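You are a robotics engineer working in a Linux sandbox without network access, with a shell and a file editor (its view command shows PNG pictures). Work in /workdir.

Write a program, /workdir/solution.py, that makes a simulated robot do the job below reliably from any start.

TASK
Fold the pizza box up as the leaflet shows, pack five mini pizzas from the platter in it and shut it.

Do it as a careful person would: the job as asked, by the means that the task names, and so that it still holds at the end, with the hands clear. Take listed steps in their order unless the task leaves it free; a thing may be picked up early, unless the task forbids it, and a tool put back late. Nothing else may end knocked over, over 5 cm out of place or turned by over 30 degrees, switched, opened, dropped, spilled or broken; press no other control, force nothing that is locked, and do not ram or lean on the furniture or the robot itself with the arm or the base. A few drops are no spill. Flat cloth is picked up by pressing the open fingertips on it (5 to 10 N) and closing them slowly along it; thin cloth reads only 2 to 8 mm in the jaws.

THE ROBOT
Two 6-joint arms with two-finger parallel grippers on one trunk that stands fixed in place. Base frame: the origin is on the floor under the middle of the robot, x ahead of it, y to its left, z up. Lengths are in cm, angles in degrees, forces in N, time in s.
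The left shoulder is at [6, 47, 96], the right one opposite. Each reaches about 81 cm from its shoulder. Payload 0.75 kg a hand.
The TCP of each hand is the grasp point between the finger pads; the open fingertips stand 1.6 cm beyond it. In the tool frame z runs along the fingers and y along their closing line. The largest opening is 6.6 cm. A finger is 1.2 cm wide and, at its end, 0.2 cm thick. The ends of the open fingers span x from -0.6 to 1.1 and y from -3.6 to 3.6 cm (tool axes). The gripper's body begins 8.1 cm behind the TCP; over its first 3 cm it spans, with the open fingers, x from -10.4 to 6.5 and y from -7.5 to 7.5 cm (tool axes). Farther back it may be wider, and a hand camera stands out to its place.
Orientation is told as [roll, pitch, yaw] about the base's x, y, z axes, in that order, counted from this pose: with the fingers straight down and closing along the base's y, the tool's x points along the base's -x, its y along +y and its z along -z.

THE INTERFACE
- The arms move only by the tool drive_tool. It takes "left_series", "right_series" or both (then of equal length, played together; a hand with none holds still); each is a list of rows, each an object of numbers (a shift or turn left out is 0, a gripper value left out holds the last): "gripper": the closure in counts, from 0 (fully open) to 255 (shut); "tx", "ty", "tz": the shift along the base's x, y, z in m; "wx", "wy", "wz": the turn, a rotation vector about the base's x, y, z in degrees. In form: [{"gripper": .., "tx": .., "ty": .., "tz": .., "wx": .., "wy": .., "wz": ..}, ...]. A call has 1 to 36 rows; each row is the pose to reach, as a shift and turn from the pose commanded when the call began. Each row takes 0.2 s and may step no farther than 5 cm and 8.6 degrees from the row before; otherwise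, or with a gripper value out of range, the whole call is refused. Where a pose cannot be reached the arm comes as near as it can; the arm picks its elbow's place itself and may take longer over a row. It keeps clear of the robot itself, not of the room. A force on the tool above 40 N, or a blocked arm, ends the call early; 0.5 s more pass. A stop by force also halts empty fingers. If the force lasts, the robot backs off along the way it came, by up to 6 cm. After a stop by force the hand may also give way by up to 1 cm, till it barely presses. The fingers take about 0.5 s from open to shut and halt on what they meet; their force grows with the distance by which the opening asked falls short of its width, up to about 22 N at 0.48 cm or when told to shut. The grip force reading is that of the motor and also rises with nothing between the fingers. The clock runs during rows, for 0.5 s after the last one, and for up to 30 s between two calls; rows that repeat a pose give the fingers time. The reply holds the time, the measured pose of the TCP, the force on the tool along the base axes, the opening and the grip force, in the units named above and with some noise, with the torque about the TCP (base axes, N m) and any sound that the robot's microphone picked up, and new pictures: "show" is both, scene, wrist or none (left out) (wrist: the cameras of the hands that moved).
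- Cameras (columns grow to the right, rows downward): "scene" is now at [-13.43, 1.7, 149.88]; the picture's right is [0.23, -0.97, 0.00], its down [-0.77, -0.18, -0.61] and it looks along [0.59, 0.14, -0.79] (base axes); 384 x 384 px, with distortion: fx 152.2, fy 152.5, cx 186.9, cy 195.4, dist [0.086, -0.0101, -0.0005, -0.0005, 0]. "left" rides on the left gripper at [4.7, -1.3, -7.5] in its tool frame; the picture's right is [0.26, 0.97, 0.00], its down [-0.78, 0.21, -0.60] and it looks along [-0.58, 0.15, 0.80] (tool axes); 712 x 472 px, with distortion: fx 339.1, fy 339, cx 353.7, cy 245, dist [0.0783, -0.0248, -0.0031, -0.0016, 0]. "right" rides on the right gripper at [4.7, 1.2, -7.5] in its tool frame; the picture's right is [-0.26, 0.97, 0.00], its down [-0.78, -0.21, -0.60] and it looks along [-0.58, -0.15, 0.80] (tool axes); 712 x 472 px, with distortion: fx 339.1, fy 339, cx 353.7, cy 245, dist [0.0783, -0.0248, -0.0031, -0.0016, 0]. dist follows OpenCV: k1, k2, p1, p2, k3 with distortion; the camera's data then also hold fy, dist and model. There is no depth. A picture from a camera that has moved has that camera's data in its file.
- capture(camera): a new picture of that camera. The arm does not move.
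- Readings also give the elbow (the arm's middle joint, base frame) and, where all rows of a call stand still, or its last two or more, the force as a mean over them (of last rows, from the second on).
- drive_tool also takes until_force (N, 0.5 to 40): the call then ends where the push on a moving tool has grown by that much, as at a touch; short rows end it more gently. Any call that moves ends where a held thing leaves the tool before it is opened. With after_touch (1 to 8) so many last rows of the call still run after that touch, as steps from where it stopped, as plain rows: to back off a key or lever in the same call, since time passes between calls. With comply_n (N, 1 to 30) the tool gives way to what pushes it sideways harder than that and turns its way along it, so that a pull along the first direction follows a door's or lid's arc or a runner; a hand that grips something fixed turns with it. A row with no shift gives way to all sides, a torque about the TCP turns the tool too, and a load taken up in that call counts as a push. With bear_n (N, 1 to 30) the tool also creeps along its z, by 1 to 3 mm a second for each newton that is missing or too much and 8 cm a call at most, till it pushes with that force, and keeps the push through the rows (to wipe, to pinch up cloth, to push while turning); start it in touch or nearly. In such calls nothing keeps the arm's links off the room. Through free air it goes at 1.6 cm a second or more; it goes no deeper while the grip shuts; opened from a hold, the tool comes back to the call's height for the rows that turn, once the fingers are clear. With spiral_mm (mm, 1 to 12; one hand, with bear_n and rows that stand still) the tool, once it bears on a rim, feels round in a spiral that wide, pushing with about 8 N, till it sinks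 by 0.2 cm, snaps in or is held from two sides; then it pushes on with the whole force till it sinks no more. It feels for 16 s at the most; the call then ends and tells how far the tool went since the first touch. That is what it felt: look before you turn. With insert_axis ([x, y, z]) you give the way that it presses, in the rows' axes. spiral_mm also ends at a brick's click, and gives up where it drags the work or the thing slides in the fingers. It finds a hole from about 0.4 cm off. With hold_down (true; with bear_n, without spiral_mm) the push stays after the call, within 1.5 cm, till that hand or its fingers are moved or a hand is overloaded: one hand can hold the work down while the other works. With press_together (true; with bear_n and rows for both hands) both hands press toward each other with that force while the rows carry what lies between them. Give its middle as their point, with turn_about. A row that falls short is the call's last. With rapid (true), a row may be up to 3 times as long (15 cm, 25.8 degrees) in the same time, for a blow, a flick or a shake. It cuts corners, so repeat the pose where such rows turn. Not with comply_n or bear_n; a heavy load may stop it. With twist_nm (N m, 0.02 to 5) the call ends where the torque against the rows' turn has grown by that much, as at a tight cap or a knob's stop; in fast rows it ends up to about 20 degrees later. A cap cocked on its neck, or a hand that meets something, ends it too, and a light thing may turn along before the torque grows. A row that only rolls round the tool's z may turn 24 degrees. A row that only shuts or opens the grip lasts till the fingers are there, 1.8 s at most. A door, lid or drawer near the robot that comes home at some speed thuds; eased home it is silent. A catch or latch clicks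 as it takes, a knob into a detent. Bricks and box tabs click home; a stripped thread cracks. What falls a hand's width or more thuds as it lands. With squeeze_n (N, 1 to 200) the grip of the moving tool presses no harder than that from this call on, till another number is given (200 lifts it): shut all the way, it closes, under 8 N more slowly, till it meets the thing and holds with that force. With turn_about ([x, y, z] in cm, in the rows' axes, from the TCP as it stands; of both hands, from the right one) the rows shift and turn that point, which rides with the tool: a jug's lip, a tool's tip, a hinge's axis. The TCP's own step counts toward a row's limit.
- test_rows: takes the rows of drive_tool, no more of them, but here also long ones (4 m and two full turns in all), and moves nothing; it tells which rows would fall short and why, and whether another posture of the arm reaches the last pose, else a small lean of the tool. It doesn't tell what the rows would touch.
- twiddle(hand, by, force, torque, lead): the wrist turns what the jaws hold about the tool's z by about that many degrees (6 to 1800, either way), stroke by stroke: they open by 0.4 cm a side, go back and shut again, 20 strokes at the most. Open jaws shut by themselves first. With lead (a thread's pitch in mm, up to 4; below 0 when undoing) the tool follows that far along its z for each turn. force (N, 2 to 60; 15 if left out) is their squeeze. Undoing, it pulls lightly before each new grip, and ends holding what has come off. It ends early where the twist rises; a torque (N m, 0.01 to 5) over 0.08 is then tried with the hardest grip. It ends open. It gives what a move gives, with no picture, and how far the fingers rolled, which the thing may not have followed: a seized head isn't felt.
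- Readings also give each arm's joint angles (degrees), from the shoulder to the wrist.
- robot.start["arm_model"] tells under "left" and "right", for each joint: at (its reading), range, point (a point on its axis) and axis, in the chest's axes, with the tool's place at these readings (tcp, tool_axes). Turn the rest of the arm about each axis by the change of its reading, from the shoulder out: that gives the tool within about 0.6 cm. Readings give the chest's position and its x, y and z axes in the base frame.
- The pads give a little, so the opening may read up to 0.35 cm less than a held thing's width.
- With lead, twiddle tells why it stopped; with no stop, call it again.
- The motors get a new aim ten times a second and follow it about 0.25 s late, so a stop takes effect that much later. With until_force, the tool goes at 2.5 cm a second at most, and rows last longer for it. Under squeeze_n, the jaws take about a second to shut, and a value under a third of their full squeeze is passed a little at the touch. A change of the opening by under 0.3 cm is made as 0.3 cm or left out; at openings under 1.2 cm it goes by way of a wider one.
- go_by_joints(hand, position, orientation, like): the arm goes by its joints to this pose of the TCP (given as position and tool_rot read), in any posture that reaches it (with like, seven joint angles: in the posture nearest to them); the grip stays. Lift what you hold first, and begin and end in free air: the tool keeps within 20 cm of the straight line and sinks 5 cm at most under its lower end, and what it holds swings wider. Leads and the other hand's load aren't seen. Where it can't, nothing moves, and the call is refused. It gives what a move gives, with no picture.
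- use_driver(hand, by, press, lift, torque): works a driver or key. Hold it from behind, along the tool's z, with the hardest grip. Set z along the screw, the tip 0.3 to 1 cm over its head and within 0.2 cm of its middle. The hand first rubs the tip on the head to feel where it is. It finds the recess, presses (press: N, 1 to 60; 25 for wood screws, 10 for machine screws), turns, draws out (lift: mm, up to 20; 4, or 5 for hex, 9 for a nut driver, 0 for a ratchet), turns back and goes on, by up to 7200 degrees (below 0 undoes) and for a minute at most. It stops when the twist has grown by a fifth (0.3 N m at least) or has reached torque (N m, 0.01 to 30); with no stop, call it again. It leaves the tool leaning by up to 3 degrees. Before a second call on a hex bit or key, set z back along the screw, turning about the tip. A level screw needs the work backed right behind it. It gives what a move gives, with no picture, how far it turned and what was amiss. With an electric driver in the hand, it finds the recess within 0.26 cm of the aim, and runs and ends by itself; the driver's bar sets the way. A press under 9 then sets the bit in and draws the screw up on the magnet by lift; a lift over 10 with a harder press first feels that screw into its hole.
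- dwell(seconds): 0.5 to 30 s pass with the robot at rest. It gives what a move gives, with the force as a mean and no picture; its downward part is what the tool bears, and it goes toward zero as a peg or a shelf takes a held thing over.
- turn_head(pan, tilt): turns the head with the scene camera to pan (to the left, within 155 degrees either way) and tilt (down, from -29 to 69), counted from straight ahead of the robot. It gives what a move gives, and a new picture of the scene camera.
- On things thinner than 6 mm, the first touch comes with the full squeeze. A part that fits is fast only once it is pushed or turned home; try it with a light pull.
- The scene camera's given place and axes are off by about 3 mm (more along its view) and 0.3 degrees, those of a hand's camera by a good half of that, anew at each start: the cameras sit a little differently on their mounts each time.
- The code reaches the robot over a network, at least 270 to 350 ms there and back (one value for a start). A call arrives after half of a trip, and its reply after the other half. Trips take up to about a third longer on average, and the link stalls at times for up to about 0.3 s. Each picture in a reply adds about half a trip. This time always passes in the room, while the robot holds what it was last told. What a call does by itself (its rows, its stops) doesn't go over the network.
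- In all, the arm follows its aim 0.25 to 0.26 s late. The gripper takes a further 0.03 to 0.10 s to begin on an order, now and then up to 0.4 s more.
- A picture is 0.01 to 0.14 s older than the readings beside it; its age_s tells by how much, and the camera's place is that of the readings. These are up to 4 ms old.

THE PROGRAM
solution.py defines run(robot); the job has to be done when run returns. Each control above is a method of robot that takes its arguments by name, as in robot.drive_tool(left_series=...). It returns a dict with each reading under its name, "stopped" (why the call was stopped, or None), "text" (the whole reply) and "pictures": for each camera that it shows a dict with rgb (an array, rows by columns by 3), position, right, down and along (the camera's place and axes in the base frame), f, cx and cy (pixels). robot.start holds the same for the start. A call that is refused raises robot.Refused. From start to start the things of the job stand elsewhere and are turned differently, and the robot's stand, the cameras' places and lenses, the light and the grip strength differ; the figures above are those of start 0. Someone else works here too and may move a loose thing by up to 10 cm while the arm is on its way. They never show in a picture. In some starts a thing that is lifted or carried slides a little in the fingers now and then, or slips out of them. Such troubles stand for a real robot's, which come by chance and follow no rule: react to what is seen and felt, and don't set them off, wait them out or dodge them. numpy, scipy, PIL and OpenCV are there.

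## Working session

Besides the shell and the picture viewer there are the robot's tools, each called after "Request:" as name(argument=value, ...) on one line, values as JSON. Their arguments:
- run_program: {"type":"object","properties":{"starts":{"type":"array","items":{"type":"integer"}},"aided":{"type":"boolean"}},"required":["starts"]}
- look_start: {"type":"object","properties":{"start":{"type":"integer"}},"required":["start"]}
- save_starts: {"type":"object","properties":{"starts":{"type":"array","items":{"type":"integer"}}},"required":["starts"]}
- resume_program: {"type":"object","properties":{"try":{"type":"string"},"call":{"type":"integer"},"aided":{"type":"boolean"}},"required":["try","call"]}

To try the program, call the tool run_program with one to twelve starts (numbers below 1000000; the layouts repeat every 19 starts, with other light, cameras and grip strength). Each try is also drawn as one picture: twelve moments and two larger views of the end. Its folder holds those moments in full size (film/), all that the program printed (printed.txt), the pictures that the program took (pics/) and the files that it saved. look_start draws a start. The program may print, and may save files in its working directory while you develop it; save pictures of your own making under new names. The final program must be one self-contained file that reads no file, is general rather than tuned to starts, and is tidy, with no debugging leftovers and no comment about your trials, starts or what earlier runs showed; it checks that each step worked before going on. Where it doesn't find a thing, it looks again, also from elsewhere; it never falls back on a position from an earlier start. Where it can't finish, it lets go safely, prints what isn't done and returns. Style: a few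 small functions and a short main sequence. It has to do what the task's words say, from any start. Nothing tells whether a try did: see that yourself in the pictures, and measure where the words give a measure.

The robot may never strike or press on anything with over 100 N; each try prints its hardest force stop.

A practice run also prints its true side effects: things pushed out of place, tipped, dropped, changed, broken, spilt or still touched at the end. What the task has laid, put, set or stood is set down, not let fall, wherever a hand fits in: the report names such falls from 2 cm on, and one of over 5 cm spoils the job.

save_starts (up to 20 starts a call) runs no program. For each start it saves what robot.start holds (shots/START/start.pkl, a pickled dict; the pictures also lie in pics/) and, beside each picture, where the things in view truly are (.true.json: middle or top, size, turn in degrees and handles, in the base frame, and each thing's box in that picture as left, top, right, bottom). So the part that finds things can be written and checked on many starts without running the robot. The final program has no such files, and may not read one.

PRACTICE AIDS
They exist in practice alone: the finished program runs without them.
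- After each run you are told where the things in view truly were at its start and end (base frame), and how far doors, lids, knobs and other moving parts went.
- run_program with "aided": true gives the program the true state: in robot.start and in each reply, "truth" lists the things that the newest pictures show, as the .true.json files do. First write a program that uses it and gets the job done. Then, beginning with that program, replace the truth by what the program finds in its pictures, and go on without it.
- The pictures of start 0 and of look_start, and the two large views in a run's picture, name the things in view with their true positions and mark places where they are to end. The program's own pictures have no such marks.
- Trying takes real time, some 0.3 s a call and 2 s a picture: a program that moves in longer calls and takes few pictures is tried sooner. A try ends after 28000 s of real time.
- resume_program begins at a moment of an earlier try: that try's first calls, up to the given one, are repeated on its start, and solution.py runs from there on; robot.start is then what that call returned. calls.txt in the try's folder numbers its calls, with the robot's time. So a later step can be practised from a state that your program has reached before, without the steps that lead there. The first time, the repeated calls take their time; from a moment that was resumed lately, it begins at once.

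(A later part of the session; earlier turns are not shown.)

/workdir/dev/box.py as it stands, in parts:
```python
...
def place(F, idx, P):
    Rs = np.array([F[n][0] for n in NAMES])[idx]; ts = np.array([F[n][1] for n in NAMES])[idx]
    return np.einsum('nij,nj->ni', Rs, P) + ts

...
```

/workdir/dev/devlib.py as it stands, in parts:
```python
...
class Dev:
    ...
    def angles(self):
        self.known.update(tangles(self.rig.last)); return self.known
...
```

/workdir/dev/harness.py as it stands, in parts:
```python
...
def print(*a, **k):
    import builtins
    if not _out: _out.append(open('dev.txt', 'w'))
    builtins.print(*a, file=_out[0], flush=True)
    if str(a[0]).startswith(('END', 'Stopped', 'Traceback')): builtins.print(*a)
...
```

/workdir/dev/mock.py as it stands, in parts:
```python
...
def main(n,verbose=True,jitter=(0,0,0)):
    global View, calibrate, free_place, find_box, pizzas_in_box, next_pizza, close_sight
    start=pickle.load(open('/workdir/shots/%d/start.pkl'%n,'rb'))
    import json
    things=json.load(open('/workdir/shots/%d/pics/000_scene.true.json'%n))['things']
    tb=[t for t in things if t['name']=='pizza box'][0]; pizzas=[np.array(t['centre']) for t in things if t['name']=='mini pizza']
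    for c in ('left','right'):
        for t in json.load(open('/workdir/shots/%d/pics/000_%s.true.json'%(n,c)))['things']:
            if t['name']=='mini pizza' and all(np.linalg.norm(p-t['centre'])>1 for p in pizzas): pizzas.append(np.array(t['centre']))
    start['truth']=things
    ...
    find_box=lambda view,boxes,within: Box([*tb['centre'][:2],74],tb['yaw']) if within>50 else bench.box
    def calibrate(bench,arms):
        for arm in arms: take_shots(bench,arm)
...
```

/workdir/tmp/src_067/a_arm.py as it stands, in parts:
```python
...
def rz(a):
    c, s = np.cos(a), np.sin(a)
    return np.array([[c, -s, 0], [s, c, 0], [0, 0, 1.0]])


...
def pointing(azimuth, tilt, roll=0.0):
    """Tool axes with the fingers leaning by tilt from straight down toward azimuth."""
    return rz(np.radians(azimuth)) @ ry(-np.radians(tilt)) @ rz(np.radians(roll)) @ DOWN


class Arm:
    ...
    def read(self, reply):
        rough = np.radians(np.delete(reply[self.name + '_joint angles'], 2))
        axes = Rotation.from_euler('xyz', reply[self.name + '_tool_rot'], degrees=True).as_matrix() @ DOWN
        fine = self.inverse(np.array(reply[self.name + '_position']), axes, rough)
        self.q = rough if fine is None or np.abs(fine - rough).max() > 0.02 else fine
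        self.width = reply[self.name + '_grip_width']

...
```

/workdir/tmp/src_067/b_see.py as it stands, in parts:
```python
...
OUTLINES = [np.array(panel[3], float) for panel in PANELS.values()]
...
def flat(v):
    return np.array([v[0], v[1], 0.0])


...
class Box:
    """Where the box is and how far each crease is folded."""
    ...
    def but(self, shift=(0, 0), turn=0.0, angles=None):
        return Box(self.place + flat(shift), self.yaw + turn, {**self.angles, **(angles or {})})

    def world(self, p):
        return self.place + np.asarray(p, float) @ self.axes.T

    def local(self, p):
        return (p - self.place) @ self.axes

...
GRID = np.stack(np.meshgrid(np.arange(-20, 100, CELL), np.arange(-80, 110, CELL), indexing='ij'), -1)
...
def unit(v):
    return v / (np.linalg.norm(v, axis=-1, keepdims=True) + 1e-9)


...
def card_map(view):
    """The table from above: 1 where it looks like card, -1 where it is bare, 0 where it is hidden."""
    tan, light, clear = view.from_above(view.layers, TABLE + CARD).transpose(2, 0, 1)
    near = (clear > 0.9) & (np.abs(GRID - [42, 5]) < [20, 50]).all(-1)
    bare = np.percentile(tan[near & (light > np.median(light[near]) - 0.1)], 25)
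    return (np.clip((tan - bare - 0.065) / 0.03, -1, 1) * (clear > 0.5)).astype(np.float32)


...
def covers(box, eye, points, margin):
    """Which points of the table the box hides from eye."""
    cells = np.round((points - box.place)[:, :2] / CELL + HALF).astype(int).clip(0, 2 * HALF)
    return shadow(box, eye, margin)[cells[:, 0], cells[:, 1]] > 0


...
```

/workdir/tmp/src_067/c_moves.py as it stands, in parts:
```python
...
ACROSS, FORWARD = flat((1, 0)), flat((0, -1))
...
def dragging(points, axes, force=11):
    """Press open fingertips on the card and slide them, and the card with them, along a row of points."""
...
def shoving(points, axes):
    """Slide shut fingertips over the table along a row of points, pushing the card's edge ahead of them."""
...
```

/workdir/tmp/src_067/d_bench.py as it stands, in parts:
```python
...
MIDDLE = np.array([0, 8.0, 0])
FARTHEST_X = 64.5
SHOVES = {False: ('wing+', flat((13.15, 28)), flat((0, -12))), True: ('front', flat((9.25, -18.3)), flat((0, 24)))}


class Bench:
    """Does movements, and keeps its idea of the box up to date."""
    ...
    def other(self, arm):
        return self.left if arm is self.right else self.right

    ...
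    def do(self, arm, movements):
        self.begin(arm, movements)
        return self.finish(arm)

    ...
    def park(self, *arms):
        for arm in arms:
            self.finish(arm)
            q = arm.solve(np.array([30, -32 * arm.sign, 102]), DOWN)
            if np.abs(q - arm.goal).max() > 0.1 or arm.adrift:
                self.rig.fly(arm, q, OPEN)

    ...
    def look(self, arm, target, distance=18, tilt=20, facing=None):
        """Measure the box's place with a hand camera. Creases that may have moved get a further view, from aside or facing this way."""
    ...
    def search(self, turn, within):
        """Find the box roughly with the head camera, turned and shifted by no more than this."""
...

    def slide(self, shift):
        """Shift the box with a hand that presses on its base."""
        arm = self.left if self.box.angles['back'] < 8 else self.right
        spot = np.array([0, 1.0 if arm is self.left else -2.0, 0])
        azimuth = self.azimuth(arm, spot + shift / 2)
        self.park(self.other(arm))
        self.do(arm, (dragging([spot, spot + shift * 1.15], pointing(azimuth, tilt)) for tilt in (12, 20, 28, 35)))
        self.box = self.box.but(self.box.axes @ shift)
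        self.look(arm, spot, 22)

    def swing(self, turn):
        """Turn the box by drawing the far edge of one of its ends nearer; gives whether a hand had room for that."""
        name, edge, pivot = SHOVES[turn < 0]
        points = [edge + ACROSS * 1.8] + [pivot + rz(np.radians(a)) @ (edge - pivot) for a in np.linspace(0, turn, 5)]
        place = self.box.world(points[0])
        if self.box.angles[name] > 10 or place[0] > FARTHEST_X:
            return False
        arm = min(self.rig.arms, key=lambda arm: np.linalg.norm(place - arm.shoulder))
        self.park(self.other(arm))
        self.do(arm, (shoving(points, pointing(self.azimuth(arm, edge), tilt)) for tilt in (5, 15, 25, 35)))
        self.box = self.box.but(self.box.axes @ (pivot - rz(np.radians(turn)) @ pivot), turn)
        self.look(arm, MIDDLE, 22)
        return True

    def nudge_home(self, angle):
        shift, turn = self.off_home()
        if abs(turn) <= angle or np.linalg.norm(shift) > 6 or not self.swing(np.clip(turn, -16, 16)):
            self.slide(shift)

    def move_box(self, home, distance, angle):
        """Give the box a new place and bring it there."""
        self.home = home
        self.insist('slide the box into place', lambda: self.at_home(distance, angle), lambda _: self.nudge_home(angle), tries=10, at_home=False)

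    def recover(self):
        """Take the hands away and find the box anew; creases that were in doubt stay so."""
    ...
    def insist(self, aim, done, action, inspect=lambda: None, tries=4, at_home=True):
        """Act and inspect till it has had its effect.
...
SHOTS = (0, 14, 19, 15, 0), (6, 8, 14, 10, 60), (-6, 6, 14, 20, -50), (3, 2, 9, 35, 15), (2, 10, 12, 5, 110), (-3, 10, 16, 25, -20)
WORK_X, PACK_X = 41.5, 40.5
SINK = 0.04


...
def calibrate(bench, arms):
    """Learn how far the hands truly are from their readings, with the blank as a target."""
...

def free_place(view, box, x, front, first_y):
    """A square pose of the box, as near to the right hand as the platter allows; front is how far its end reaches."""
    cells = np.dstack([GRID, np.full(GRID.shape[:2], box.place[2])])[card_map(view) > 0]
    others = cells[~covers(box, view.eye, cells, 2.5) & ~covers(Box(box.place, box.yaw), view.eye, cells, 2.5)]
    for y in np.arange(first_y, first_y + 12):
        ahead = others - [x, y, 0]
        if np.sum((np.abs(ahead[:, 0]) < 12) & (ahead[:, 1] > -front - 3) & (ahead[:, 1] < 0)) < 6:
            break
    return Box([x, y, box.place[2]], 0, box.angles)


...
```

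View /tmp/m.png

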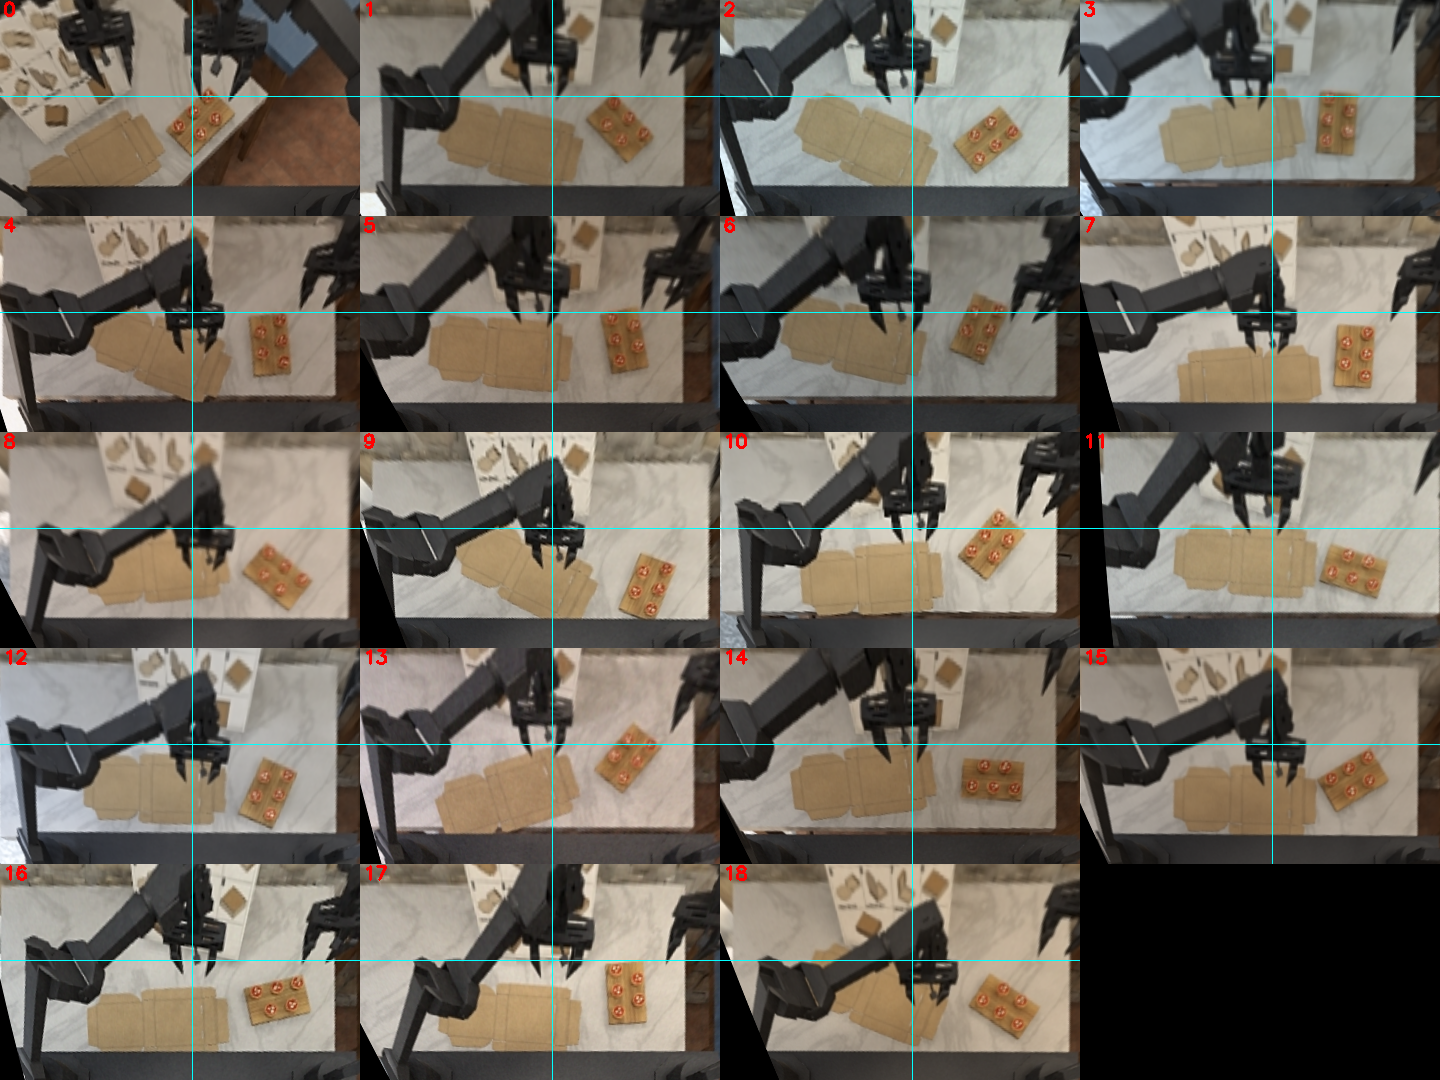

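```bash
cd /workdir && grep -h -E "swing|slide" runs/063_start{1,17,28,37}/dev.txt runs/062_start{2,22}/dev.txt | cut -c1-75 | head -40; python3 - <<'EOF'
s=open('src/d_bench.py').read()
s=s.replace("""FARTHEST_X = 64.5
SHOVES = {False: ('wing+', flat((13.15, 28)), flat((0, -12))), True: ('front', flat((9.25, -18.3)), flat((0, 24)))}
""","""NEAREST_X, FARTHEST_X = 27.0, 64.5
SHOVES = ('flap', flat((8.4, 35.6)), flat((0, -7))), ('front', flat((-9.25, -18.3)), flat((0, 24)))
""")
a=s.index("    def slide(self, shift):"); b=s.index("    def nudge_home")
s=s[:a]+'''    def slide(self, shift):
        """Shift the box with a hand that presses on its base or, if that lies too near the robot, on its lid."""
        arm = self.left if self.box.angles['back'] < 8 else self.right
        spots = [flat((0, v)) for v in ((1, 20, 29) if arm is self.left else (-2,))]
        spot = max(spots, key=lambda spot: min(self.box.world(spot)[0], self.box.world(spot + shift)[0], NEAREST_X))
        azimuth = self.azimuth(arm, spot + shift / 2)
        self.park(self.other(arm))
        self.do(arm, (dragging([spot, spot + shift * 1.15], pointing(azimuth, tilt)) for tilt in (12, 20, 28, 35)))
        self.box = self.box.but(self.box.axes @ shift)
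        self.look(arm, spot, 22)

    def shove_for(self, turn):
        """The panel and the point of its edge to push on for this turn, at the end that lies farther off; and the pivot."""
        shoves = [(name, edge * [np.sign(turn), 1, 1], pivot) for name, edge, pivot in SHOVES]
        return max(shoves, key=lambda shove: self.box.but(turn=turn / 2).world(shove[1] - MIDDLE)[0])

    def swung(self, turn):
        pivot = self.shove_for(turn)[2]
        return self.box.but(self.box.axes @ (pivot - rz(np.radians(turn)) @ pivot), turn)

    def swing(self, turn):
        """Turn the box by drawing one of its ends toward a shoulder; gives whether a hand had room for that."""
        name, edge, pivot = self.shove_for(turn)
        out = ACROSS * np.sign(edge[0])
        points = [edge + out * 1.8] + [pivot + rz(np.radians(a)) @ (edge - pivot) for a in np.linspace(0, turn, 5)]
        if self.box.angles[name] > 10 or self.box.world(points[0])[0] > FARTHEST_X:
            return False
        arm = min(self.rig.arms, key=lambda arm: (self.box.local(arm.shoulder) - edge) @ (out + unit(self.box.local(arm.shoulder) - edge)))
        self.park(self.other(arm))
        self.do(arm, (shoving(points, pointing(self.azimuth(arm, edge), tilt)) for tilt in (5, 15, 25, 35)))
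        self.box = self.swung(turn)
        self.look(arm, MIDDLE, 22)
        return True

'''+s[b:]
a=s.index("def free_place")
s=s[:a]+'''def other_things(view, box):
    """Points of the table where a view shows something other than the box."""
    cells = np.dstack([GRID, np.full(GRID.shape[:2], box.place[2])])[card_map(view) > 0]
    return cells[~covers(box, view.eye, cells, 2.5) & ~covers(Box(box.place, box.yaw), view.eye, cells, 2.5)]


def free_place(view, box, x, front, first_y):
    """A square pose of the box, as near to the right hand as the platter allows; front is how far its end reaches."""
    others = other_things(view, box)
    for y in np.arange(first_y, first_y + 12):
        ahead = others - [x, y, 0]
        if np.sum((np.abs(ahead[:, 0]) < 12) & (ahead[:, 1] > -front - 3) & (ahead[:, 1] < 0)) < 6:
            break
    return Box([x, y, box.place[2]], 0, box.angles)


def turn_round(bench, others):
    """Walk a blank round whose lid lies the wrong way, keeping it short of the leaflet."""
    def one_step(_):
        after = bench.swung(TURN_STEP)
        shift = flat((limit - after.world(np.vstack(OUTLINES) @ np.eye(2, 3))[:, 0].max(), TURN_Y - after.world(MIDDLE)[1]))
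        if not (-1.5 < shift[0] < 4 and abs(shift[1]) < 5 and bench.swing(TURN_STEP)):
            bench.slide(shift @ bench.box.axes)

    behind = others[(others[:, 0] > 55) & (np.abs(others[:, 1] - TURN_Y) < 32), 0]
    limit = np.sort(np.r_[behind - 5, [FARTHEST_X] * 9])[8]
    bench.insist('turn the blank round', lambda: abs(bench.box.yaw) < 45, one_step, tries=36, at_home=False)


def lay_out(bench):
    """Find the blank and lay it where both hands can work on it."""
    view = bench.search(180, 60)
    others, goal = other_things(view, bench.box), free_place(view, bench.box, WORK_X, 20.2, 6)
    calibrate(bench, bench.rig.arms)
    turn_round(bench, others)
    bench.move_box(goal, 1, 3)
    bench.park(*bench.rig.arms)


'''
s=s.replace("WORK_X, PACK_X = 41.5, 40.5\n","WORK_X, PACK_X = 41.5, 40.5\nTURN_Y, TURN_STEP = 22.0, 20.0\n")
open('src/d_bench.py','w').write(s)
m=open('dev/mock.py').read()
m=m.replace("global View, calibrate,","global other_things, View, calibrate,")
m=m.replace("    def calibrate(bench,arms):","    other_things=lambda view,box: np.array([[64.,25,74]]*20)\n    def calibrate(bench,arms):")
open('dev/mock.py','w').write(m)
EOF
cat > tmp/x68.py <<'EOF'
_sw0, _sl0 = Bench.swing, Bench.slide
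def _sw(self, turn):
    r = _sw0(self, turn); print('swing', round(turn), r, self.box.world(MIDDLE), round(self.box.yaw)); return r
def _sl(self, shift):
    r = _sl0(self, shift); print('slide', self.box.axes @ shift, self.box.world(MIDDLE), round(self.box.yaw))
Bench.swing, Bench.slide = _sw, _sl
STEPS = STEPS[:1]
EOF
EXTRA=tmp/x68.py python3 dev/mock.py 7 9 13 2>&1 | cut -c1-150
```

```text
#44 123s swing (33.8 9.5 0) err -0.35 0.17 0.2 [104 0.32] | 
#50 138s slide (41.0 8.2 3) err -0.43 0.30 1.0 [110 0.75] | 
#56 150s slide (41.6 8.7 3) err -0.34 0.30 1.1 [107 0.76] | 
#62 168s swing (40.0 9.0 -0) err -0.52 0.34 0.6 [118 0.56] | 
#69 187s slide (41.0 8.7 -0) err -0.38 0.33 1.0 [111 0.88] | 
#212 626s slide (41.5 1.5 -0) err -0.38 0.32 0.7 [82 0.64] | 
#357 1100s slide (41.3 0.5 1) err -0.41 0.19 0.6 [130 0.80] | front 83/89 w
#45 120s slide (40.6 5.7 -1) err -0.35 0.70 0.5 [97 0.47] | 
#73 202s slide (41.6 6.2 1) err -0.38 0.79 0.9 [104 0.61] | 
#207 602s slide (41.9 0.9 -0) err -0.38 0.78 1.0 [77 0.61] | 
#213 615s slide (41.4 0.4 -1) err -0.30 0.73 0.5 [74 0.50] | 
#388 1174s slide (41.0 -0.9 -2) err -0.52 0.70 0.4 [131 0.80] | front 82/89
#44 125s swing (33.6 4.5 -10) err -0.49 -0.02 0.5 [102 0.71] | 
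#50 139s slide (39.0 5.4 -8) err -0.46 0.12 0.3 [89 0.47] | 
#55 155s swing (37.3 5.3 1) err -0.48 0.01 1.0 [122 0.68] | 
#61 169s slide (41.0 5.5 2) err -0.53 0.13 0.3 [104 0.72] | 
#204 602s slide (41.3 0.5 2) err -0.65 0.23 1.0 [87 0.70] | 
#327 1000s slide (40.2 -0.5 -1) err -0.68 0.10 0.3 [79 0.72] | top 83/89
#45 119s slide (39.8 6.9 -23) err -0.24 -0.30 0.1 [94 0.68] | 
#50 136s swing (36.7 7.8 -6) err -0.19 -0.35 0.0 [106 0.76] | 
#55 151s swing (35.2 7.8 1) err -0.18 -0.37 -0.3 [123 0.83] | 
#61 165s slide (40.8 5.8 3) err -0.22 -0.45 -0.3 [105 0.71] | 
#67 177s slide (41.5 5.8 3) err -0.21 -0.41 -0.0 [105 0.64] | 
#219 630s slide (41.9 0.6 4) err -0.25 -0.47 -0.1 [94 0.71] | 
#353 1055s slide (41.1 -0.1 0) err -0.29 -0.32 -0.5 [67 0.67] | top 84/89
#44 123s swing (33.5 12.1 -8) err 0.71 -0.40 -0.6 [101 0.83] | 
#50 138s slide (40.4 6.0 -5) err 0.60 -0.46 -0.2 [101 0.69] | 
#55 154s swing (39.3 6.0 1) err 0.64 -0.51 -0.2 [119 0.76] | 
#61 167s slide (41.2 5.8 1) err 0.59 -0.46 -0.6 [105 0.64] | 
#242 687s slide (41.8 0.9 2) err 0.48 -0.29 -0.5 [88 0.60] | 
#44 124s swing (41.3 6.8 -1) err -0.48 0.02 -0.6 [124 0.53] | 
#195 572s slide (41.8 0.7 0) err -0.21 0.20 -0.6 [78 0.61] | 
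#336 1032s slide (40.7 -0.2 -3) err -0.29 0.23 -0.2 [65 0.70] | 
start 7
        (choice 2) lay_out/take_shots
slide [11.3 13.2  0. ] [42.2 23.4 74. ] -175
swing 20 True [36.8 22.  74. ] -155
slide [-8.9 -3.   0. ] [27.9 19.  74. ] -155
        (choice 2) one_step/swing
swing 20 True [32.1 22.  74. ] -135
slide [-6.9 -4.3  0. ] [25.2 17.7 74. ] -135
        (choice 2) one_step/swing
swing 20 True [28.2 22.  74. ] -115
slide [-1.5 -5.   0. ] [26.7 17.  74. ] -115
        (choice 3) one_step/swing
swing 20 True [28.1 22.  74. ] -95
slide [ 0.1 -5.2  0. ] [28.1 16.8 74. ] -95
        (choice 3) one_step/swing
swing 20 True [27.7 22.  74. ] -75
slide [ 4.3 -4.7  0. ] [31.9 17.3 74. ] -75
        (choice 2) one_step/swing
swing 20 True [29.7 22.  74. ] -55
slide [ 8.2 -3.7  0. ] [38.  18.3 74. ] -55
swing 20 False [38.  18.3 74. ] -55
slide [0. 0. 0.] [38.  18.3 74. ] -55
swing 20 False [38.  18.3 74. ] -55
slide [0. 0. 0.] [38.  18.3 74. ] -55
swing 20 False [38.  18.3 74. ] -55
slide [0. 0. 0.] [38.  18.3 74. ] -55
swing 20 False [38.  18.3 74. ] -55
slide [0. 0. 0.] [38.  18.3 74. ] -55
swing 20 False [38.  18.3 74. ] -55
slide [0. 0. 0.] [38.  18.3 74. ] -55
swing 20 False [38.  18.3 74. ] -55
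slide [0. 0. 0.] [38.  18.3 74. ] -55
swing 20 False [38.  18.3 74. ] -55
slide [0. 0. 0.] [38.  18.3 74. ] -55
swing 20 False [38.  18.3 74. ] -55
slide [0. 0. 0.] [38.  18.3 74. ] -55
swing 20 False [38.  18.3 74. ] -55
slide [0. 0. 0.] [38.  18.3 74. ] -55
swing 20 False [38.  18.3 74. ] -55
slide [0. 0. 0.] [38.  18.3 74. ] -55
swing 20 False [38.  18.3 74. ] -55
slide [0. 0. 0.] [38.  18.3 74. ] -55
swing 20 False [38.  18.3 74. ] -55
slide [0. 0. 0.] [38.  18.3 74. ] -55
swing 20 False [38.  18.3 74. ] -55
slide [0. 0. 0.] [38.  18.3 74. ] -55
swing 20 False [38.  18.3 74. ] -55
slide [0. 0. 0.] [38.  18.3 74. ] -55
swing 20 False [38.  18.3 74. ] -55
slide [0. 0. 0.] [38.  18.3 74. ] -55
swing 20 False [38.  18.3 74. ] -55
slide [0. 0. 0.] [38.  18.3 74. ] -55
swing 20 False [38.  18.3 74. ] -55
slide [0. 0. 0.] [38.  18.3 74. ] -55
swing 20 False [38.  18.3 74. ] -55
slide [0. 0. 0.] [38.  18.3 74. ] -55
swing 20 False [38.  18.3 74. ] -55
slide [0. 0. 0.] [38.  18.3 74. ] -55
swing 20 False [38.  18.3 74. ] -55
slide [0. 0. 0.] [38.  18.3 74. ] -55
swing 20 False [38.  18.3 74. ] -55
slide [0. 0. 0.] [38.  18.3 74. ] -55
swing 20 False [38.  18.3 74. ] -55
slide [0. 0. 0.] [38.  18.3 74. ] -55
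swing 20 False [38.  18.3 74. ] -55
slide [0. 0. 0.] [38.  18.3 74. ] -55
TROUBLE 7 lay_out could not turn the blank round
start 9
swing 16 True [37.2 11.7 74. ] -11
swing 11 True [34.3 12.  74. ] 0
slide [7.2 3.  0. ] [41.5 15.  74. ] 0
9 done calls 48 clock 128 pics 16 
start 13
        (choice 3) lay_out/take_shots
        (choice 2) lay_out/take_shots
        (choice 3) nudge_home/swing
swing -16 True [33.7 16.6 74. ] 2
slide [ 7.8 -1.6  0. ] [41.5 15.  74. ] 2
13 done calls 44 clock 116 pics 15 
```

```bash
cd /workdir && python3 - <<'EOF'
import cv2,numpy as np
ims=[cv2.resize(cv2.imread('shots/%d/pics/000_scene.png'%s)[40:220,40:260],None,fx=4,fy=4,interpolation=cv2.INTER_CUBIC) for s in (7,26)]
cv2.imwrite('/tmp/m.png',np.hstack(ims))
EOF
```

```text
(no output)
```

View /tmp/m.png

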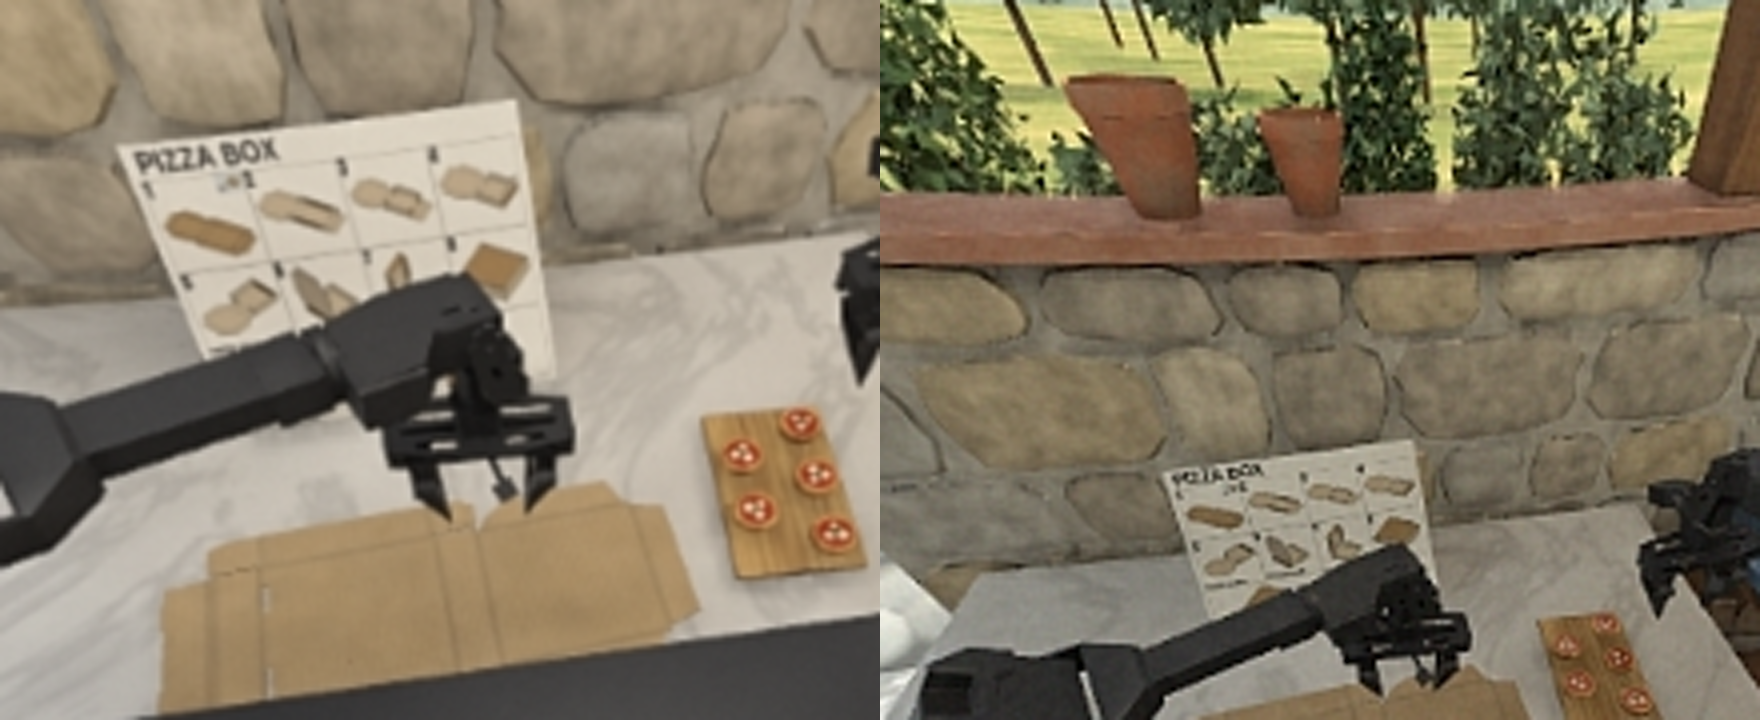

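```bash
cd /workdir; wc -l src/*; ls tmp | head -80
```

```text
  300 src/a_arm.py
  362 src/b_see.py
  350 src/c_moves.py
  354 src/d_bench.py
  275 src/e_job.py
 1641 total
a.png
all.png
an2.pkl
b_see_old.py
looks_051_start13.pkl
looks_051_start6.pkl
looks_059_start13.pkl
looks_059_start14.pkl
looks_059_start16.pkl
looks_059_start2.pkl
looks_059_start3.pkl
looks_059_start4.pkl
looks_059_start5.pkl
looks_059_start8.pkl
m.png
o.png
o1.png
once.py
prog.py
pz.pkl
scan.pkl
seq_061_start12.pkl
seq_061_start16.pkl
seq_061_start2.pkl
seq_061_start22.pkl
seq_061_start24.pkl
seq_061_start25.pkl
seq_061_start28.pkl
seq_061_start32.pkl
seq_061_start34.pkl
seq_061_start37.pkl
seq_062_start12.pkl
seq_062_start16.pkl
seq_062_start2.pkl
seq_062_start22.pkl
seq_062_start24.pkl
seq_062_start25.pkl
seq_062_start28.pkl
seq_062_start32.pkl
seq_062_start34.pkl
seq_062_start37.pkl
src_060
src_062
src_063
src_067
tr00.png
tr01.png
tr02.png
tr03.png
tr04.png
tr05.png
tr06.png
tr07.png
tr08.png
tr09.png
tr10.png
tr11.png
tr12.png
tr13.png
tr14.png
tr15.png
tr16.png
tr17.png
tr18.png
tr19.png
tr20.png
tr21.png
tr22.png
tr23.png
tr24.png
tr25.png
tr26.png
tr27.png
tr28.png
tr29.png
tr30.png
tr31.png
tr32.png
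tr33.png
tr34.png
```

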